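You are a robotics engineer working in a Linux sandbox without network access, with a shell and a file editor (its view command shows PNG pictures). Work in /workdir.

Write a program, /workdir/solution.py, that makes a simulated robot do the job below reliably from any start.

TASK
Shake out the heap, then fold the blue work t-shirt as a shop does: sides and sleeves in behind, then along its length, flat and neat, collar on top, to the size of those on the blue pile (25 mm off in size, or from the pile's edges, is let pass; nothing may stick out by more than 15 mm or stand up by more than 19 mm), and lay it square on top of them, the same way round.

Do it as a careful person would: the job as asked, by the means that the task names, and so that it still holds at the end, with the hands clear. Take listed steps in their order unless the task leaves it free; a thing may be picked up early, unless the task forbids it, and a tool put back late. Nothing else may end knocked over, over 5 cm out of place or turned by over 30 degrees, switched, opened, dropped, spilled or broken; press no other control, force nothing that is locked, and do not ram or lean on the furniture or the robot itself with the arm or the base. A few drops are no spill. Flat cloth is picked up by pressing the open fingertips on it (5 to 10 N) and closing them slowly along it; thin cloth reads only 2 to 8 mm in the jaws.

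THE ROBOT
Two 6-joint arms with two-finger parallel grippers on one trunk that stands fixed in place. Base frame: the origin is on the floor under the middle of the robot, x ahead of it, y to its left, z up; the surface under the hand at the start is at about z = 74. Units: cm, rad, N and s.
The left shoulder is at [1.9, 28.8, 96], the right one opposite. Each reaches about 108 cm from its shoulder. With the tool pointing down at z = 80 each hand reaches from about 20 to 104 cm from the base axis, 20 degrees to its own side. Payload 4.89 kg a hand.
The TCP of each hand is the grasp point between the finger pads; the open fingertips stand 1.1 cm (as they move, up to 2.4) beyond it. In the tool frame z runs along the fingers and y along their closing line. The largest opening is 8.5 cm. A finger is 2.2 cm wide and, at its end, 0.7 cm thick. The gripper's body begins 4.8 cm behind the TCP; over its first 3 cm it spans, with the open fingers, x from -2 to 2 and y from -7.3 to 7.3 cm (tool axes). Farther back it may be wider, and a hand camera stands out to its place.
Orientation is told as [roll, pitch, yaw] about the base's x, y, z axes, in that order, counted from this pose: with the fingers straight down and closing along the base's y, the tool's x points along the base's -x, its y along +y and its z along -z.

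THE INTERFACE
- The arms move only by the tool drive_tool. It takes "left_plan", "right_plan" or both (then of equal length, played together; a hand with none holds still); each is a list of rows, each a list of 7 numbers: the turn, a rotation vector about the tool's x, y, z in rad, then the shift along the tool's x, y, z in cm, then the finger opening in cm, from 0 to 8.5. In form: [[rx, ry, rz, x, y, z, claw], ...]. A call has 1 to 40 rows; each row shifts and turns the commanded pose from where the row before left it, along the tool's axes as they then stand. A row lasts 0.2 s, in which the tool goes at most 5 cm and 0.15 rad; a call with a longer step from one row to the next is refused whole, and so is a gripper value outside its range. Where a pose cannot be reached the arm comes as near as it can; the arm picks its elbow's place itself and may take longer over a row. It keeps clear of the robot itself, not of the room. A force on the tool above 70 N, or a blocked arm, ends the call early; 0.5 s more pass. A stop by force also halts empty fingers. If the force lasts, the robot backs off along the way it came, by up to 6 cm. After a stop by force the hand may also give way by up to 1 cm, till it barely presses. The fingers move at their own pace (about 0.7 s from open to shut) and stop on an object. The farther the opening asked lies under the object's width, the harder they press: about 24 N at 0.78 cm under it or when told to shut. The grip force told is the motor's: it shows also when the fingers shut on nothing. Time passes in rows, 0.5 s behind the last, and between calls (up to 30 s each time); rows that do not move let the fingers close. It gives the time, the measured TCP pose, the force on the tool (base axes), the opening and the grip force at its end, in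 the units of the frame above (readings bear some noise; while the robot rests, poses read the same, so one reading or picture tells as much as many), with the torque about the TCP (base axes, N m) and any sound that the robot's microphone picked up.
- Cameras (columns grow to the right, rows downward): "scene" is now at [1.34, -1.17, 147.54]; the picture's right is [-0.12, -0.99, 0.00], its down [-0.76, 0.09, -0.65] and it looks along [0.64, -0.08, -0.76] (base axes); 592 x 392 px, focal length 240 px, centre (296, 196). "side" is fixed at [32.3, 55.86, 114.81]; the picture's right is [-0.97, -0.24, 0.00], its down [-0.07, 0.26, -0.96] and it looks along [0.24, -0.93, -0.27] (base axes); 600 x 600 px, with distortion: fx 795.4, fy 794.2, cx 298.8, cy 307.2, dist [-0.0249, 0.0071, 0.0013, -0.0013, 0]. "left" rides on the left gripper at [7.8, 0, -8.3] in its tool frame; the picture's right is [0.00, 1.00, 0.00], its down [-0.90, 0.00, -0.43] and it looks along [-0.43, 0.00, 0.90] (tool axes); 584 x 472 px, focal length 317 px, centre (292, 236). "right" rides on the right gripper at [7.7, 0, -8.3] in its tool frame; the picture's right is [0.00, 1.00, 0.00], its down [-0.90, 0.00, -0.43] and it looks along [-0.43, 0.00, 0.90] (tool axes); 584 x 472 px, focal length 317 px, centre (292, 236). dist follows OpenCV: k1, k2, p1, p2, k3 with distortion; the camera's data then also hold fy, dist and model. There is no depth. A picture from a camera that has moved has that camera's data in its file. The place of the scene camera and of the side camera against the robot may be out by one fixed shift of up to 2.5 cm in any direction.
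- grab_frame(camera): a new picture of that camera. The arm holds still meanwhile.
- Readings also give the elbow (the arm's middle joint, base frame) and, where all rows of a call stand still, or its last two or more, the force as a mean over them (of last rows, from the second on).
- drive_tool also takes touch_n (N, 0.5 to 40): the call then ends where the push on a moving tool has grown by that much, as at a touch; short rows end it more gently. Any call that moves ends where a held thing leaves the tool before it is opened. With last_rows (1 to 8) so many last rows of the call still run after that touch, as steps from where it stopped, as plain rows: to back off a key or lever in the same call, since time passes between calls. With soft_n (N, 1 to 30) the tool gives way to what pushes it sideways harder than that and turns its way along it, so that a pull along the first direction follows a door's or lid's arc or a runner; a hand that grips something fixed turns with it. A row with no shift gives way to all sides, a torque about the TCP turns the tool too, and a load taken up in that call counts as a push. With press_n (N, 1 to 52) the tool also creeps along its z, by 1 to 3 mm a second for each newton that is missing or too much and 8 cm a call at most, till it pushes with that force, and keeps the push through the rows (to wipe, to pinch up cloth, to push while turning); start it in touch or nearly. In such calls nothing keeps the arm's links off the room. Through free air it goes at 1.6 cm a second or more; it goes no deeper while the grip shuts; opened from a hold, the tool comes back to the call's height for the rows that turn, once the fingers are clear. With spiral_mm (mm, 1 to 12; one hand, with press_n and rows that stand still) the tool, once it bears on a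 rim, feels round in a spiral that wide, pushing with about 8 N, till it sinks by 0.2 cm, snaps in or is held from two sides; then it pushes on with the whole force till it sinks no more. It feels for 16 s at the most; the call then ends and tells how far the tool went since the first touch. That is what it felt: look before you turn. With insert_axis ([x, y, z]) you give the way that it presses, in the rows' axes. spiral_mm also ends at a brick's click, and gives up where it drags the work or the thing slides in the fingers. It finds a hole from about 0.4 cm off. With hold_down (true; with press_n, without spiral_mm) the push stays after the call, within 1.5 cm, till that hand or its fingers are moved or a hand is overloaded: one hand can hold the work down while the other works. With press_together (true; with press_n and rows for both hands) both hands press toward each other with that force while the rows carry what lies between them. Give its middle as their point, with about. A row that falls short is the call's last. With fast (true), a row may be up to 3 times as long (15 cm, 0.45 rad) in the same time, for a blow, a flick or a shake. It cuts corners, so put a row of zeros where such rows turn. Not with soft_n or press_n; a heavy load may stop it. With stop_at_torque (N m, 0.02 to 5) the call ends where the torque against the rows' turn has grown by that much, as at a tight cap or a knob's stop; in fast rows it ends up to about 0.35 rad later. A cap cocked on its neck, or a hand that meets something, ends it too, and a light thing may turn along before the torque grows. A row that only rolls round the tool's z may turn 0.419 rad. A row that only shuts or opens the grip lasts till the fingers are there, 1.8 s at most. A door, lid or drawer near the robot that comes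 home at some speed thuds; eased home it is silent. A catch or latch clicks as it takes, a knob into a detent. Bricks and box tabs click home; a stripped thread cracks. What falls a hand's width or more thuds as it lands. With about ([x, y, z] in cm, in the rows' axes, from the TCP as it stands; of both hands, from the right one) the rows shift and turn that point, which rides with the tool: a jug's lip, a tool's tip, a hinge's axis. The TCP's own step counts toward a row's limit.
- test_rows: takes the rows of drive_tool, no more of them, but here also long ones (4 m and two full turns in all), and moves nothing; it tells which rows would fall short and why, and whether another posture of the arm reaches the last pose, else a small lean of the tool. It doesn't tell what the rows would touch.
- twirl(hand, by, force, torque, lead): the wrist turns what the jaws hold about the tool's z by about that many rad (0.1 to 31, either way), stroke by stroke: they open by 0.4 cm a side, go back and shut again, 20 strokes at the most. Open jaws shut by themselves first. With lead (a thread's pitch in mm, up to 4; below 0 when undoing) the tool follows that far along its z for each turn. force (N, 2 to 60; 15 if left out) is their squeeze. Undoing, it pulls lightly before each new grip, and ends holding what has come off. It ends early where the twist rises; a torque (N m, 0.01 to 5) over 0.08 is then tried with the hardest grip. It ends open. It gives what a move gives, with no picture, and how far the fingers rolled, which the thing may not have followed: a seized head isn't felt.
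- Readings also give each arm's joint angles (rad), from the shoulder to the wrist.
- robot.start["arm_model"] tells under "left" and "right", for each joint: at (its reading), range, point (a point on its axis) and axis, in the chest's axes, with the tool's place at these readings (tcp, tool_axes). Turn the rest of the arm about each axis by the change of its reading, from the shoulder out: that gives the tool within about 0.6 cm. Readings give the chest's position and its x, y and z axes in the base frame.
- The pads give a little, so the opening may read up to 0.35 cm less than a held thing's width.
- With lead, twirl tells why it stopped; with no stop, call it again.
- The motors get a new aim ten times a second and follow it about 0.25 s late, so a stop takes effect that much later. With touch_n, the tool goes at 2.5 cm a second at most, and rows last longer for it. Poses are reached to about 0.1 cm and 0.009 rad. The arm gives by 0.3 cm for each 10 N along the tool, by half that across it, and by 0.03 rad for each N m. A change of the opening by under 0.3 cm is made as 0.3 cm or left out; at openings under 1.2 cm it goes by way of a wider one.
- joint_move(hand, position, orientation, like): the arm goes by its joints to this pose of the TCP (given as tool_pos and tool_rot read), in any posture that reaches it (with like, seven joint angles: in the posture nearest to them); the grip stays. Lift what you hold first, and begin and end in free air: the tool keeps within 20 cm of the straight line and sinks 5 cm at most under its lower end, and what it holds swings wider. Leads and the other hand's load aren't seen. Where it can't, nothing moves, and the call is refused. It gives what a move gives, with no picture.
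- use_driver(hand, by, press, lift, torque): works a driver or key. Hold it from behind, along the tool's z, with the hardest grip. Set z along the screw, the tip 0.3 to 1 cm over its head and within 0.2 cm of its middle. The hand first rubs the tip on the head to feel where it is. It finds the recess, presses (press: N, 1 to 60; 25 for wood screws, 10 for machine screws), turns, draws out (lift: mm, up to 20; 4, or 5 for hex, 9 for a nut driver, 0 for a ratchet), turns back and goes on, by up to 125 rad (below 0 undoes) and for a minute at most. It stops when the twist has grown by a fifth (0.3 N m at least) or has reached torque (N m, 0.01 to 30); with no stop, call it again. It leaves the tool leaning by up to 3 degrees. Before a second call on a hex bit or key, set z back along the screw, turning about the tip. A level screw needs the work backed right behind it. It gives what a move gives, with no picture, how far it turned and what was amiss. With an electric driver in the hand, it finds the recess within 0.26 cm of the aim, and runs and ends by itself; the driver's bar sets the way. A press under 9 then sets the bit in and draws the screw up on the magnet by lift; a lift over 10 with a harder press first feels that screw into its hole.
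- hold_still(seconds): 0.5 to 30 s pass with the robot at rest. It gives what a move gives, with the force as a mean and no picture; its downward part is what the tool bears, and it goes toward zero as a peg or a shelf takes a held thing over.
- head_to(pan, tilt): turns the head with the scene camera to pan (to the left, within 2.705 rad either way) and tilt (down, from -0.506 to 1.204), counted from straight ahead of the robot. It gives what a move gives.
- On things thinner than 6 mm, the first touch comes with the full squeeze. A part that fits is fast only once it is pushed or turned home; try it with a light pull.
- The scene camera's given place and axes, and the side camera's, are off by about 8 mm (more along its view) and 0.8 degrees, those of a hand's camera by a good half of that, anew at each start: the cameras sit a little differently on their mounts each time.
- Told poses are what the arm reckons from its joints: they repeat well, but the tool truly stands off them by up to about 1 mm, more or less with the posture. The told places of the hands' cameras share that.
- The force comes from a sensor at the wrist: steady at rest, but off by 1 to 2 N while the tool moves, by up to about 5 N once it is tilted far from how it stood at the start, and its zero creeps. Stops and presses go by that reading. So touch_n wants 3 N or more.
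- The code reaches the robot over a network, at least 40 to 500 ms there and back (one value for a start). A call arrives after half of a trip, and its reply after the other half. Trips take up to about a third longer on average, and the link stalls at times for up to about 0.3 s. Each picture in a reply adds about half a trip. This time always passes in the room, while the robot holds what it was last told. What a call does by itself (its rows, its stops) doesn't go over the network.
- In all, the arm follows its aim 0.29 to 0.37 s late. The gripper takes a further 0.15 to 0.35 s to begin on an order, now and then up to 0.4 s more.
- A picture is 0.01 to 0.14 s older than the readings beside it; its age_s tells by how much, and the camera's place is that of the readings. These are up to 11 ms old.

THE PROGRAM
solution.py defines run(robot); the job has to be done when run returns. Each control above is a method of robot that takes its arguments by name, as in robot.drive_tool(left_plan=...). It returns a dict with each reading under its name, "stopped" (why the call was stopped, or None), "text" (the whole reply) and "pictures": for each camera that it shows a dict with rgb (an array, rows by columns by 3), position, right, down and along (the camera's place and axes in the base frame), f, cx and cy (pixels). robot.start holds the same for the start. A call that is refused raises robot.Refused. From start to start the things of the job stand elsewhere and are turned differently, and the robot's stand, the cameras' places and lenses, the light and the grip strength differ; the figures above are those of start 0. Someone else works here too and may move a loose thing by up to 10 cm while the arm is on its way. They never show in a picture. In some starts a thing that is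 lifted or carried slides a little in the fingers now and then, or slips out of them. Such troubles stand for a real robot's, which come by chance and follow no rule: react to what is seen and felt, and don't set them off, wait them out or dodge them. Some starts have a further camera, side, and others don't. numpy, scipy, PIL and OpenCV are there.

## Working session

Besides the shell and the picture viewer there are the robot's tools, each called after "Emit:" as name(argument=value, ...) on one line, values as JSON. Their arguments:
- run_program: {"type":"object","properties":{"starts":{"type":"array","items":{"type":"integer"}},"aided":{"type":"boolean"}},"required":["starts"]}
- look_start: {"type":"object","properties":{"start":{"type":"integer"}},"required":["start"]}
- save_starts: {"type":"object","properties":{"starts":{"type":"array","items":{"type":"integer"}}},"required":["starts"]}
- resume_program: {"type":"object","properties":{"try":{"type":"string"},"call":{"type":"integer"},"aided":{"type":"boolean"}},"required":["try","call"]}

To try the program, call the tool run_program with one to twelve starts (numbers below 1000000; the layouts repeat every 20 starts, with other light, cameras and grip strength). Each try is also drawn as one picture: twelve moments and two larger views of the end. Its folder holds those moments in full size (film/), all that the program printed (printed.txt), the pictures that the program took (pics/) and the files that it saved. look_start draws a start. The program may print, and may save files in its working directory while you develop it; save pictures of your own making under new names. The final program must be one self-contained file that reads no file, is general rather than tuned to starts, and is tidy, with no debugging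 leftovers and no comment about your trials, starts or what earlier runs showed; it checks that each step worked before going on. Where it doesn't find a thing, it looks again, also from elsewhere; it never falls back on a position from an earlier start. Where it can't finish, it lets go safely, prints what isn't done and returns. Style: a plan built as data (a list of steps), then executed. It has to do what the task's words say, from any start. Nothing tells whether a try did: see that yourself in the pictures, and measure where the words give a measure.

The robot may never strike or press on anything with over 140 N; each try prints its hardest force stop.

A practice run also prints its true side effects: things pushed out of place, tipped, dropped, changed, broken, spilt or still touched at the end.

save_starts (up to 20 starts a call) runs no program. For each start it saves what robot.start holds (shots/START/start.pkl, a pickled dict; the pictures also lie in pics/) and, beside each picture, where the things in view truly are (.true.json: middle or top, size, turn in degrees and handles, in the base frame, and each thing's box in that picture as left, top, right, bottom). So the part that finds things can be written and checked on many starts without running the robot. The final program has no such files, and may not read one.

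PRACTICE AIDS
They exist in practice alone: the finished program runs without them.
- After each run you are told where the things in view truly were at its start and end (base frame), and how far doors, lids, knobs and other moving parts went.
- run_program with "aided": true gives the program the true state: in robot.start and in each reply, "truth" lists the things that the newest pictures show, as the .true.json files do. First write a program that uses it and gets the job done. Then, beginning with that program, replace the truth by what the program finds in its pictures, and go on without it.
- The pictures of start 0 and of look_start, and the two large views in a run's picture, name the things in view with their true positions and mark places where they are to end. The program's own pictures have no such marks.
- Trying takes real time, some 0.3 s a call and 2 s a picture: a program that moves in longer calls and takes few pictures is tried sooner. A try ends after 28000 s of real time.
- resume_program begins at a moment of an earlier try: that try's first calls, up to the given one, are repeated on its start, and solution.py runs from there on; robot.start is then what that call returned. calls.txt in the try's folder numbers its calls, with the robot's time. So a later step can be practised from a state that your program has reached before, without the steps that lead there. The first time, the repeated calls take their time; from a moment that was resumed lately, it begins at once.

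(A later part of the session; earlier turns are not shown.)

View /workdir/tmp/a.png

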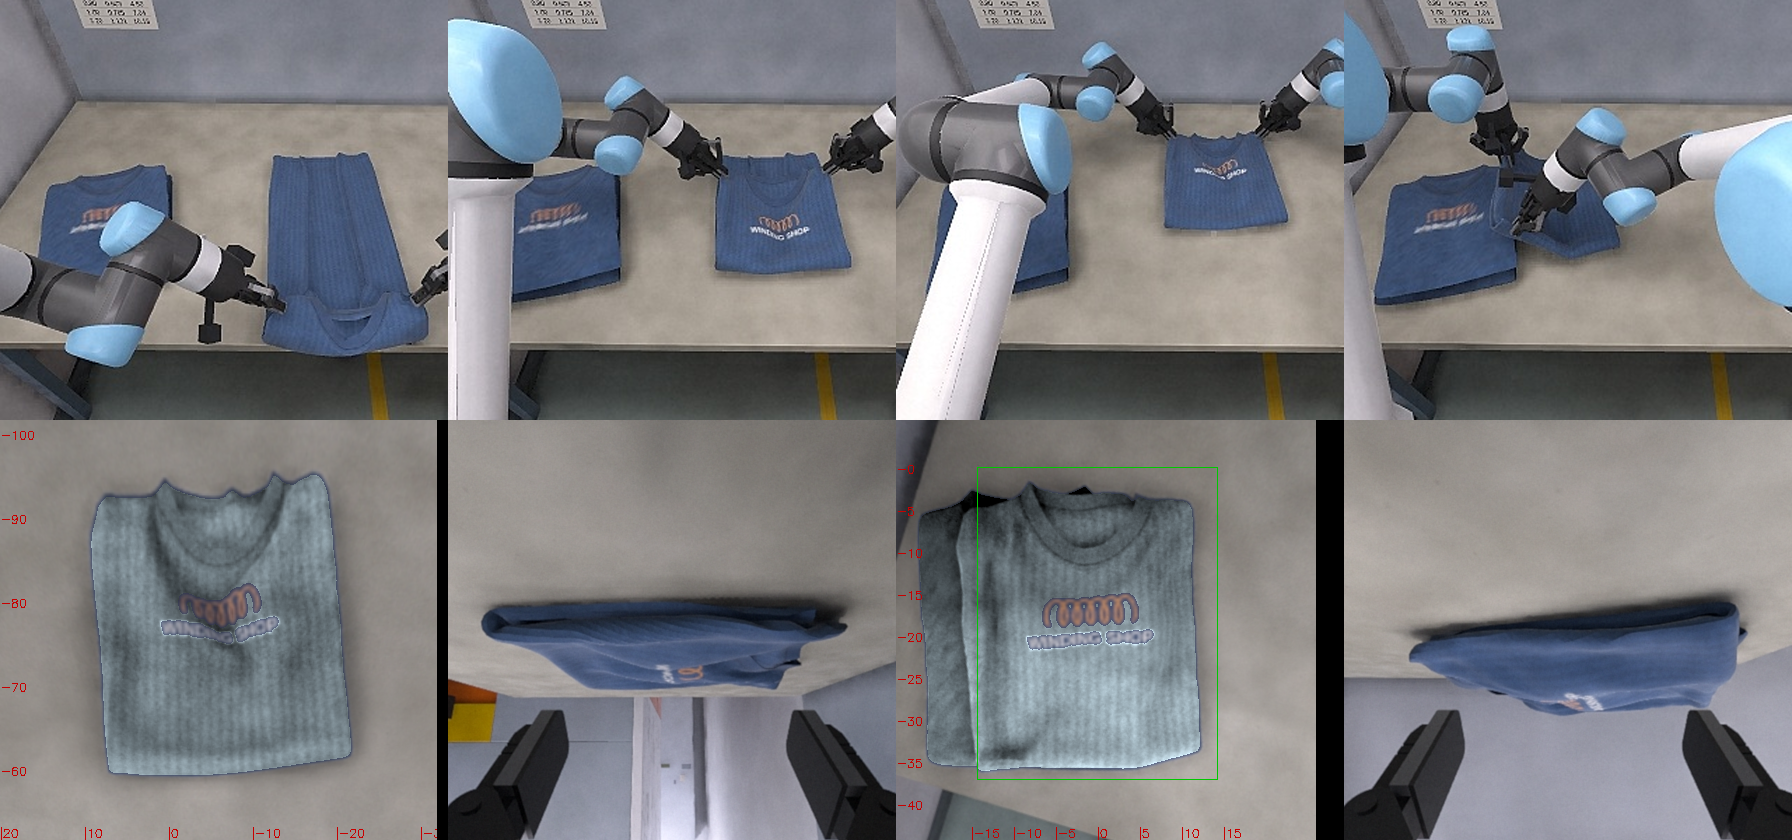

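```bash
cd /workdir; ls; ls runs | tail -30; wc -l src/*; cat src/c_job.py
```

```text
dev
mk.sh
pics
runs
shots
solution.py
src
start0
tmp
004_start4
004_start5
004_start6
004_start7
004_start9
005_start0
006_start6
007_start4
008_start4
009_start4
010_start4
011_start4
012_start4
013_start5
014_start0
014_start1
014_start10
014_start11
014_start2
014_start3
014_start4
014_start5
014_start6
014_start7
014_start8
014_start9
015_start4
016_start4
017_start4
018_start4
  282 src/a_head.py
  182 src/b_see.py
  458 src/c_job.py
  922 src/final.py
  104 src/hooks.py
 1948 total
# ---------------------------------------------------------------- handling cloth

HANG_AT, HANG_Z = np.array([46.0, -2.0]), 150.0
TUNE = dict(loop=1.7, taper=0.6, cuff=3, sleeve_z=3.0, hem_z=1.8, taut=0.5, arc=0.8, s_lean=0.6, s_slide=2.0, s_force=3,
            d_along=5.6, d_depth=2.8, d_open=4.0, d_wide=1.2, d_back=13.0, d_up=10.0, d_trail=0.5, d_len=37.0, d_loop=3.3, d_low=7.0, d_in=0.6, d_mid=0.7, d_z=2.6,
            g_along=12.5, g_depth=3.6, g_open=5.0, f_bite=1.6, f_in=4.0, f_open=5.0, g_up=6.0, g_z=1.8, g_rim=2.0, g_dx=0.0, l_lean=(0, 0), r_lean=(0, -0.7))
THICK = 0.6                                     # jaws wider than this hold more than one corner


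@dataclass
class Job:
    """What the steps know and hand on to one another."""
    arms: Arms
    pile: Frame = None
    pile_z: float = BENCH_Z + 3
    shirt: Frame = None
    cloth: np.ndarray = None                    # where the shirt was last seen in the plan view
    just_held: np.ndarray = None
    print_seen: bool = False


def shirt_in(job, pictures, z=BENCH_Z + 0.4):
    """The plan view of some pictures, and the shirt's patch in it."""
    view, valid = plan_view(pictures, z)
    found = patches(blue(view) & valid & NEAR_BENCH & ~job.pile.covers(GRID, 2.5))
    expect(found, 'the shirt is not to be seen')
    return view, found[0]


def survey(job, z=BENCH_Z + 0.4):
    view, job.cloth = shirt_in(job, look_down(job.arms, (53, -9)), z)
    return view, job.cloth


def pinch(arms, grips, z=BENCH_Z, opening=4.0, force=7):
    """Presses the open fingertips on the cloth and closes them along it; grips is hand -> (point, yaw)."""
    aside, over, near, down, nudge = {}, {}, {}, {}, {}
    for hand, (point, yaw) in grips.items():
        lean = lean_for(hand, [*point, z + 3])
        if size(lean) > 0.01:                   # both fingertips have to stay level with the bench
            radial = nearest_angle(angle_of(lean), yaw, np.pi)
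            yaw = radial + np.clip(yaw - radial, -0.8, 0.8)
            lean = heading(yaw) * (lean @ lean) / (heading(yaw) @ lean)
        tilt = size(lean)
        low = tips_at(point + unit(lean) * min(3 * tilt, 1) * 0.8 * np.cos(tilt),
                      z + 0.75 - 0.75 * (opening / 7) ** 2 * np.cos(tilt) + 1.1 * np.sin(tilt), lean)['point']
        aside[hand] = to([min(point[0], 70), SIDE[hand] * max(SIDE[hand] * point[1], 16), z + 28], yaw, claw=opening)
        over[hand], near[hand], down[hand] = (to(np.add(low, [0, 0, up]), yaw, lean, opening) for up in (11, 2, 0))
        nudge[hand] = np.r_[0.12 * heading(yaw), 0]
    arms.move([aside] * (len(grips) - 1) + [over, near, {**down, 'rows': 2}])
    closing = [opening, opening, *np.linspace(opening, 1.2, 5)[1:]]
    arms.move([{h: to(by=nudge[h] * (-1) ** k, claw=claw) for h in grips} for k, claw in enumerate(closing)]
              + [each(grips, claw=0), each(grips)], press_n=force)
    expect(all(arms.holds(h) for h in grips), 'a pinch has caught no cloth')


def scoop(arms, frame, bites, opening):
    """Slides one finger along the bench against a side edge and shuts the other finger on it.
    bites is hand -> (along, across) in frame, where the fingertips end."""
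    over, down, slide = {}, {}, {}
    for h, bite in bites.items():
        inward, point = -np.sign(bite[1]) * frame.axes[1], frame.at(*bite)
        lean = lean_for(h, [*point, BENCH_Z + 3], TUNE['s_lean'] * inward)
        middle = middle_yaw(h, point, lean)
        yaw = np.clip(nearest_angle(frame.angle + np.pi, -SIDE[h] * np.pi / 2), middle - 2.9, middle + 2.9)
        lowest = min((tool_axes(yaw, lean) @ [x, y * (opening / 2 + 0.7), FINGERTIP - 1.3 * (opening / 8.5) ** 2])[2]
                     for x in (-1.1, 1.1) for y in (-1, 1))
        low = np.r_[tips_at(point - TUNE['s_slide'] * inward, 0, lean)['point'][:2], BENCH_Z + 0.15 - lowest]
        over[h], down[h] = to(low + [*(-2 * inward), 9], yaw, lean, opening), to(low, yaw, lean, opening)
        slide[h] = np.r_[inward, 0]
    arms.move([{h: to([min(over[h]['point'][0], 70), SIDE[h] * 20 - 8, 105], over[h]['yaw'], claw=opening) for h in bites},
               over, {**down, 'step': 3}, {}])
    strokes = [(0, opening)] + [(TUNE['s_slide'] / 3, opening)] * 3 + [(0.12, claw) for claw in np.linspace(opening, 1.2, 4)[1:]] + [(0, 0)] * 2
    arms.move([{h: to(by=way * slide[h], claw=claw) for h in bites} for way, claw in strokes], press_n=TUNE['s_force'])
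    expect(all(arms.holds(h) for h in bites), 'a hand has missed the edge')


def pinch_pair(arms, points, body, **how):
    """Pinches an edge with both hands, closing along the line between them; body is a point on the rest."""
    angle = angle_of(-left_of(points['left'] - points['right']))
    spin = np.pi * ((body - points['left']) @ heading(angle) > 0)
    grips = {}
    for h in HANDS:
        yaw = angle - SIDE[h] * spin
        arms.half_turn[h] = SIDE[h] * np.pi * (abs(yaw - arm_plane(h, points[h])[0]) > 3.5)
        grips[h] = points[h], yaw + arms.half_turn[h]
    pinch(arms, grips, **how)


def pinch_tip(job, hand, cloth, anchor):
    """Pinches the tip of the cloth that lies farthest from anchor, after a close look at it."""
    def tip_of(mask):
        points = GRID[mask & (GRID[..., 0] > BENCH_X[0] + 1)]
        expect(len(points), 'the shirt hangs off the bench')
        return points[np.argmax(size(points - anchor))]

    rough = tip_of(cloth)
    job.arms.move([{hand: camera_aim([*rough, BENCH_Z + 30], 0.26)}])
    _, cloth = shirt_in(job, [hand_picture(job.arms, hand)], BENCH_Z + 0.7)
    tip = tip_of(cloth & (size(GRID - rough) < 11))
    job.arms.half_turn[hand] = 0.0
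    yaw = nearest_angle(angle_of(tip - anchor) + np.pi / 2, 0, np.pi)
    pinch(job.arms, {hand: (bite_at(cloth, tip, 1.8), yaw)}, opening=4.5)


def shaking(hands):
    return [each(hands, by=[0, 0, -14]), each(hands, by=[0, 0, 14])] * 2


def hanging_view(arms, top):
    """The scene camera's view of the upright plane that the shirt hangs in. Returns it, the shirt's patch,
    and for each pixel how far down from top and how far across it lies (not a number where unseen)."""
    down, across = np.meshgrid(np.arange(12, 88, 1 / PIXELS), np.arange(-30, 19, 1 / PIXELS), indexing='ij')
    view, valid = resample([arms.picture('scene')],
                           np.dstack([np.full(down.shape, HANG_AT[0]), HANG_AT[1] + across, top - FINGERTIP - down]))
    found = [mask for mask in patches(blue(view) & valid) if down[mask].min() < 24]
    expect(found, 'the shirt does not hang from the hands')
    return view, found[0], np.where(valid, down, np.nan), across


def trail(arms, hand):
    """Shakes the shirt from one hand and lowers it sideways, so that its lowest tip trails on the bench."""
    side, top = SIDE[hand], HANG_Z + 8
    arms.move([{hand: to(by=[0, 0, 8]), OTHER[hand]: to(by=[0, 0, 8], claw=4.5)},
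               {hand: to([52, (arms.place(hand)[1] + HANG_AT[1]) / 2, 122], 0), OTHER[hand]: parked(OTHER[hand])},
               {hand: to([*HANG_AT, top])}, *shaking([hand]), {'rows': 3}])
    expect(arms.holds(hand), 'the shirt has slipped from the hand')
    _, cloth, down, _ = hanging_view(arms, top)
    length = np.nanmax(down[cloth])
    start, end, z = -3 - 17 * side, -3 + 24 * side, min(BENCH_Z + length + 7, top)
    arms.move([{hand: to([50, start, z])}, {'rows': 2},
               {hand: to([58, end, max(z - 46, BENCH_Z + 10)], lean=(0, -0.4 * side)), 'step': 7}])


def hang(job):
    """Hangs the shirt taut between the hands and shakes it. Returns how far down it reaches, and
    whether it hangs open from the hem's corners."""
    arms = job.arms
    span = np.clip(arms.span() - 3, 24, 64)
    arms.move([each(by=[0, 0, 10]), arms.abreast(HANG_AT + [9, 0], 108, span), arms.abreast(HANG_AT, HANG_Z, span)])
    arms.move([{'step': 1, **{h: to(by=[0, SIDE[h] * (82 - span) / 2, 0]) for h in HANDS}}], touch_n=3.5)
    span = arms.span() - 1.2
    arms.move([arms.abreast(HANG_AT, HANG_Z, span), *shaking(HANDS), {'rows': 3}])
    expect(all(arms.holds(h) for h in HANDS), 'the shirt has slipped from a hand')
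    view, cloth, down, across = hanging_view(arms, HANG_Z)
    depth = np.nanmax(down[cloth])
    shoulders = [np.nanmax(down[cloth & (np.abs(across - lane) < 2)], initial=0) for lane in (-16, 16)]
    body = (np.abs(across) < 15) & (down < 48)
    upright = abs(np.angle(rib_directions(view, cloth)[body].mean())) < 0.3
    job.print_seen = (cloth & ~blue(view) & (np.abs(across) < 12)).sum() > 8 * PIXELS ** 2
    return depth, 42 < span < 51 and 58 < depth < 74 and min(shoulders) > 49 and cloth[body].mean() > 0.95 and upright


def drag_on(arms, lane, span):
    """Waypoints that lower the hanging shirt before the bench and draw it on, the hands ending at lane's origin."""
    def way(x, z, **how):
        return arms.abreast(lane.at((x - lane.origin[0]) / np.cos(lane.angle)), z, span, lane.angle, **how)

    before, end = BENCH_X[0] - 6, lane.origin[0]
    return [way(before, HANG_Z, step=8), {'rows': 2}, way(before, HANG_Z - 20), way(before + 18, BENCH_Z + 22, step=8),
            way(end - 15, BENCH_Z + 8, spin=0.4, step=8), way(end, BENCH_Z + 3.9, spin=0, step=5)]


def put_down(job, waypoints):
    """Plays the waypoints, lets go with both hands and notes where."""
    job.arms.move([*waypoints, each(claw=4.5), each(by=[0, 0, 12])])
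    job.just_held = np.array([job.arms.place(h)[:2] for h in HANDS])
    job.arms.move(job.arms.withdrawn())


def spread(job, depth):
    """Lays the hanging shirt out on the bench."""
    span = job.arms.span()
    lane = Frame(np.array([np.clip(BENCH_X[0] + depth + 6, 84, 98), max(-13, span / 2 - 42)]), 0.0)
    put_down(job, drag_on(job.arms, lane, span))


def collar_frame(mask, angle):
    """The frame of a shirt whose sides are folded in, from the collar along roughly angle; the collar's misfit."""
    box = box_round(mask, angle)
    neck, misfit = fit_neck(mask, Frame(box.at(-2), box.angle), box.width / 2 - 2, turn=0)
    start = box.local(neck.origin)[0]
    return Frame(box.at(start), box.angle, box.length - start, box.width), misfit


# ---------------------------------------------------------------- the steps

def see_pile(job, pictures):
    view, valid = plan_view(pictures, job.pile_z - 0.6)
    found = [(mask, box_round(mask, np.pi)) for mask in patches(blue(view) & valid & NEAR_BENCH)]
    found = [mask for mask, box in found if 600 < area(mask) > 0.9 * box.length * box.width and box.length < 50]
    return collar_frame(found[0], np.pi)[0] if found else None


def look_at_pile(job):
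    """Measures the pile anew; it keeps the old measure while the shirt lies against the pile."""
    job.pile = see_pile(job, look_down(job.arms, job.pile.at(job.pile.length / 2), (0.02, 0.5))) or job.pile


def calibrate(job):
    """Finds how the left hand's camera sits on its mount, from several views of the print on the pile."""
    pictures, spots = [], []
    for offset, tilt, yaw in (((0, 0, 46), 0.5, 0), ((0, 0, 46), 0.1, 0), ((0, -30, 46), 0.15, 0), ((0, -6, 24), 0.4, 0),
                              ((0, -6, 24), 0.1, -1.5), ((-12, -20, 44), -0.25, -1.5), ((6, -6, 44), 0.2, -2.6),
                              ((0, -4, 44), 0.3, -1.3)):
        job.arms.move([dict(left=camera_aim(np.r_[job.pile.at(job.pile.length / 2), job.pile_z] + offset, tilt, yaw))])
        picture = job.arms.picture('left')
        picture['last_row'] = picture['cy'] + 0.2 * picture['f']
        view, valid = plan_view([picture], job.pile_z)
        warm = np.clip((view[..., 0] - view[..., 2]) / (view.sum(2) + 30) + 0.03, 0, None) * job.pile.covers(GRID, -4)
        warm *= valid
        spot = (GRID * warm[..., None]).sum((0, 1)) / max(warm.sum(), 1e-9)
        if warm.sum() > 5 and valid[size(GRID - spot) < 8].all():
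            pictures.append(picture)
            spots.append(np.r_[spot, job.pile_z])

    def misfit(guess):
        errors = [project(remounted(p, guess), np.r_[guess[6:], job.pile_z]) - project(p, s) for p, s in zip(pictures, spots)]
        return np.r_[np.ravel(errors) / 0.5, guess[:6] / [0.5, 0.5, 0.8, 0.008, 0.008, 0.008]]

    if len(pictures) >= 4:
        job.arms.mount_error['left'] = optimize.least_squares(misfit, np.r_[np.zeros(6), spots[0][:2]]).x[:6]


def find_pile(job):
    arms, pictures, job.pile = job.arms, [], None
    arms.call('head_to', pan=0.0, tilt=0.8)
    for y in (40, 15, -15):
        pictures += look_down(arms, (53, y))
        job.pile = job.pile or see_pile(job, pictures[-2:])
        if job.pile:
            break
    expect(job.pile, 'the pile is not to be seen')
    arms.move([dict(left=tips_at(job.pile.at(job.pile.length / 2), BENCH_Z + 11, yaw=0, claw=0))])
    expect(arms.move([dict(left=to(by=[0, 0, -10]), step=1)], touch_n=3), 'the top of the pile is not to be felt')
    job.pile_z = arms.place('left')[2] - FINGERTIP
    arms.move([dict(left=to(by=[0, 0, 10], claw=4))])
    calibrate(job)
    look_at_pile(job)


def shake_out(job):
    """Goes from tip to lowest tip, hand to hand, till two far corners are held; then spreads the shirt."""
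    arms = job.arms
    _, cloth = survey(job)
    middle = GRID[cloth].mean(0)
    hand = 'left' if GRID[cloth][np.argmax(size(GRID[cloth] - middle)), 1] > 10 else 'right'
    if hand == 'right':
        arms.move([dict(left=parked('left'))])
    pinch_tip(job, hand, cloth, middle)
    for turn in range(4):
        trail(arms, hand)
        thin, anchor = arms.width(hand) < THICK, arms.place(hand)[:2]
        _, cloth = shirt_in(job, [arms.picture('scene')])
        hand = OTHER[hand]
        pinch_tip(job, hand, cloth & (SIDE[hand] * (GRID[..., 1] - anchor[1]) > 17), anchor)
        if turn > 0 and thin:
            break
    spread(job, hang(job)[0])


def take_hem(job):
    """Takes up the likeliest pair of corners; if that is not the hem, spreading from it lays the hem bare."""
    for _ in range(4):
        view, cloth = survey(job)
        choices = []
        for score, ends in corner_pairs(view, cloth, job.just_held):
            ways = [dict(zip(HANDS, order)) for order in (ends, ends[::-1])]
            if score > 0.6 and max(map(room_for, ways)) > 0:
                choices.append(max(ways, key=room_for))
        expect(choices, 'no pair of corners lies open')
        pinch_pair(job.arms, {h: bite_at(cloth, choices[0][h]) for h in HANDS}, GRID[cloth].mean(0))
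        depth, by_hem = hang(job)
        if by_hem:
            return
        spread(job, depth)
    raise Setback('the hem has not come to hand')


def turn_round(job):
    """If the front faces the robot, lays the hem down pointing away from it and changes hands."""
    arms, span = job.arms, job.arms.span()
    if not job.print_seen:
        return
    put_down(job, [arms.abreast((53, -22), 145, span - 2, 0.7, step=9), arms.abreast((55, -25), 113, span, 0.9, step=8),
                   arms.abreast((61, -17), 92, span, 1.3, 1.0, step=7), arms.abreast((64, 0), 77.6, span, np.pi / 2, 0, step=6)])
    _, cloth = survey(job)
    corners = {h: bite_at(cloth, held + [0, 3] + 3 * unit(held - job.just_held.mean(0)))
               for h, held in zip(HANDS, job.just_held[::-1])}
    pinch_pair(arms, corners, GRID[cloth].mean(0))
    expect(hang(job)[1], 'the shirt does not hang open from its hem')
    expect(not job.print_seen, 'the front still faces the robot')


def lay_face_down(job):
    """Lays the shirt out beside the pile, collar near."""
    beside = GRID[job.pile.covers(GRID) & (np.abs(GRID[..., 0] - BENCH_X[0] - 18) < 8)][:, 1].min() - 36
    lane = Frame(np.array([BENCH_X[0] + 66.5, -4.0]), np.arctan2(-4 - beside, 47))
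    put_down(job, drag_on(job.arms, lane, job.arms.span()))
    job.just_held = None
    view, cloth = survey(job)
    neck, misfit = fit_neck(cloth, Frame(lane.at(lane.local(GRID[cloth])[:, 0].min()), lane.angle), 18, turn=1)
    end = far_end(lane, cloth, 0, 6) - 6
    hem = lane.at(end, (edge(lane, cloth, end, 1) - edge(lane, cloth, end, -1)) / 2)
    job.shirt = Frame(neck.origin, angle_of(hem - neck.origin), size(hem - neck.origin) + 6)
    expect(misfit < 0.8 and job.shirt.length > 64, 'the shirt does not lie flat')
    expect((~blue(view) & ndimage.binary_erosion(cloth, iterations=8)).sum() < 8 * PIXELS ** 2, 'the shirt lies face up')


def fold_side(job, side):
    """Turns one side over the back, taut between a hand at the sleeve and a hand at the hem."""
    arms, shirt, cloth = job.arms, job.shirt, job.cloth
    far, near = HANDS[::side]
    outward = side * shirt.axes[1]
    sleeve = TUNE['cuff'] + max(range(12, 20), key=lambda along: edge(shirt, cloth, along, side))
    hem = far_end(shirt, cloth, side * 20) - 1.8
    along = {near: sleeve, far: hem}
    crease = {near: job.pile.width / 2 + TUNE['loop'], far: job.pile.width / 2 + TUNE['loop'] - TUNE['taper']}
    reach = {h: edge(shirt, cloth, along[h], side) - 1.4 - crease[h] for h in HANDS}

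    def over(hand, turn):
        low, lean, taut = (TUNE['sleeve_z'], 0.8, -1) if hand == near else (TUNE['hem_z'], 0, 1)
        point = shirt.at(along[hand] + taut * TUNE['taut'] * np.sin(turn), side * (crease[hand] + reach[hand] * np.cos(turn)))
        return tips_at(point, BENCH_Z + TUNE['arc'] * reach[hand] * np.sin(turn) + low * turn / np.pi, outward * lean)

    arms.move([{far: parked(far)}])
    pinch(arms, {near: (shirt.at(sleeve, side * (crease[near] + reach[near])), shirt.angle)}, opening=3.5)
    arms.move([{near: tips_at(shirt.at(sleeve, side * 23), BENCH_Z + max(crease[near] + reach[near] - 23, 4), outward * 0.8)},
               {far: to([*shirt.at(hem - 22, side * 34), BENCH_Z + 22], shirt.angle)}])
    pinch(arms, {far: (shirt.at(hem, side * (crease[far] + reach[far])), shirt.angle)}, opening=3.5)
    arms.move([{'step': 5, **{h: over(h, turn) for h in HANDS}} for turn in np.linspace(1.0, np.pi, 6)])
    expect(all(arms.holds(h) for h in HANDS), 'the side has slipped from a hand')
    arms.move([{near: to(claw=2.2), far: to(claw=3.5)},
               {near: to(by=[*(-3 * outward), 2.5]), far: to(by=[*(-2 * outward), 0.4]), 'rows': 2}, each(by=[0, 0, 9]),
               *arms.withdrawn()])


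def fold_sides(job):
    for side in (1, -1):
        fold_side(job, side)
        _, cloth = survey(job, BENCH_Z + 0.7)
    job.shirt, misfit = collar_frame(cloth, job.shirt.angle)
    expect(misfit < 1.0 and abs(job.shirt.width - job.pile.width) < 2.5, 'the sides have not folded in evenly')


def fold_length(job):
    """Lifts the shirt by its shoulders, which draws it nearer, and lays the chest over the hem."""
    arms, shirt, cloth, T = job.arms, job.shirt, job.cloth, TUNE
    grip = T['d_along']
    scoop(arms, shirt, {h: (grip, SIDE[h] * (edge(shirt, cloth, grip + 1, SIDE[h]) - T['d_depth'])) for h in HANDS}, T['d_open'])
    arms.half_turn = {h: 0.0 for h in HANDS}
    span = size(arms.tip('left') - arms.tip('right')) + 2 * T['d_wide']

    def way(along, up, spin, inward=T['d_mid'], step=6):
        return {**arms.abreast(shirt.at(along), BENCH_Z + FINGERTIP + up, span, shirt.angle, spin * np.pi, inward), 'step': step}

    hem = shirt.length - T['d_back'] - T['d_trail']
    end, low = hem + 2 * T['d_len'] + T['d_loop'] - shirt.length - grip, T['d_low']
    parts = [[way(grip - 1, 4, 0.95, 0.6), way(grip - T['d_back'], T['d_up'], 0.8), way(grip - T['d_back'] + 2, T['d_up'] + 2, 0.45), way(grip - T['d_back'] + 10, low + 2, 0.15)],
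             [way(grip + 10, low, 0.05), way(end - 20, low, 0)], [way(end - 5, low - 1, 0), way(end, T['d_z'], 0, T['d_in'], 3)]]
    for part in (parts if T.get('split') else [sum(parts, [])]):
        arms.move(part, ease=3)
    expect(all(arms.holds(h) for h in HANDS), 'a shoulder has slipped from the hand')
    outward = {h: to(by=[*(SIDE[h] * 4.5 * shirt.axes[1]), 0.3]) for h in HANDS}
    arms.move([each(claw=2.6), {**outward, 'rows': 3}, each(by=[0, 0, 12], lean=(0, 0)), *arms.withdrawn()])
    _, cloth = survey(job, BENCH_Z + 1.5)
    job.shirt, misfit = collar_frame(cloth, shirt.angle + np.pi)
    expect(abs(job.shirt.length - job.pile.length) < 2.5 and abs(job.shirt.width - job.pile.width) < 3,
           'the folded shirt is not the size of the pile')


def lay_on_pile(job):
    """Takes all layers at the side next to the pile and draws the shirt up on to it, lying flat."""
    arms, shirt, T = job.arms, job.shirt, TUNE
    if T.get('look', 1):
        look_at_pile(job)
    pile = job.pile
    goal = Frame(pile.at((pile.length - shirt.length) / 2 + T['g_dx']), nearest_angle(pile.angle, shirt.angle))
    side = edge(shirt, job.cloth, T['g_along'], -1)
    lanes = [lane for lane in np.arange(T['f_in'] - side, 0) if size(goal.at(shirt.length - 2, lane) - arm_base('right')) < 103]
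    lane = lanes[0] if lanes else 0.0
    bites = {'left': (T['g_along'], T['g_rim'] - side), 'right': (far_end(shirt, job.cloth, lane) - T['f_bite'], lane)}
    arms.move([dict(left=parked('left'))])
    pinch(arms, {'right': (shirt.at(*bites['right']), nearest_angle(shirt.angle + np.pi / 2, np.pi / 2))}, z=BENCH_Z + 0.7, opening=T['f_open'], force=8)
    scoop(arms, shirt, {'left': (T['g_along'], T['g_depth'] - side)}, T['g_open'])
    yaws, leans = {h: arms.state(h)[3] for h in HANDS}, {'left': np.array(T['l_lean']), 'right': np.array(T['r_lean'])}

    def way(part, z, step=4):
        frame = Frame(shirt.origin + part * (goal.origin - shirt.origin), shirt.angle + part * (goal.angle - shirt.angle))
        return {'step': step, **{h: tips_at(frame.at(*bites[h]), z, leans[h] @ frame.axes * min(part / 0.25, 1),
                                            yaw=yaws[h] + frame.angle - shirt.angle) for h in HANDS}}

    top = job.pile_z
    parts = [[way(0.05, BENCH_Z + 4, 2), way(0.25, top + T['g_up']), way(0.5, top + T['g_up'])], [way(0.8, top + T['g_z'] + 1), way(1, top + T['g_z'], 2)]]
    for part in (parts if T.get('split') else [sum(parts, [])]):
        arms.move(part, ease=3)
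    away = {'left': -2.5 * pile.axes[1], 'right': 2 * pile.axes[0]}
    arms.move([each(claw=3.5), {'rows': 2, **{h: to(by=[*away[h], 0.4]) for h in HANDS}}, each(by=[0, 0, 12]),
               dict(right=to([45, 0, 110], 0))])


def let_go(job):
    """Sets down whatever is held in the middle of the bench, and takes the hands clear."""
    arms = job.arms
    holding = [h for h in HANDS if arms.holds(h)]
    half = min(arms.span() / 2, 20) if len(holding) == 2 else 0
    free = {h: parked(h) for h in HANDS if h not in holding}
    moves = [[{h: to(by=[0, 0, 6 * (arms.place(h)[2] < 130)]) for h in HANDS}, free]]
    if holding:
        moves += [[{h: to([x, SIDE[h] * half - 12, z], 0) for h in holding} for x, z in ((48, 145), (56, 115), (74, 82))]]
    for waypoints in moves + [[each(claw=4.5), each(holding, by=[0, 0, 12])], [{h: parked(h) for h in HANDS}]]:
        try:
            arms.move(waypoints)
        except (Setback, arms.robot.Refused):
            continue
    job.just_held = None


# ---------------------------------------------------------------- the plan

@dataclass
class Step:
    name: str
    do: Callable
    back_to: str                                # where to go on if the step does not come off


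PLAN = [
    Step('find the pile', find_pile, back_to='find the pile'),
    Step('shake out the heap', shake_out, back_to='shake out the heap'),
    Step('take up the hem', take_hem, back_to='shake out the heap'),
    Step('turn the back to the robot', turn_round, back_to='take up the hem'),
    Step('lay the shirt face down', lay_face_down, back_to='take up the hem'),
    Step('fold in the sides and sleeves', fold_sides, back_to='shake out the heap'),
    Step('fold along the length', fold_length, back_to='shake out the heap'),
    Step('lay the shirt on the pile', lay_on_pile, back_to='shake out the heap'),
]
MOST_SETBACKS = 12


def run(robot):
    job, names = Job(Arms(robot)), [step.name for step in PLAN]
    index = setbacks = 0
    while index < len(PLAN):
        step = PLAN[index]
        try:
            step.do(job)
            index += 1
        except (Setback, robot.Refused) as reason:
            print(f'Could not {step.name}: {reason}')
            let_go(job)
            setbacks += 1
            if setbacks > MOST_SETBACKS:
                print('Not done:', '; '.join(names[index:]))
                return
            index = names.index(step.back_to)
    job.arms.move([{h: parked(h) for h in HANDS}])
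    print('The shirt lies folded on the pile.')
```

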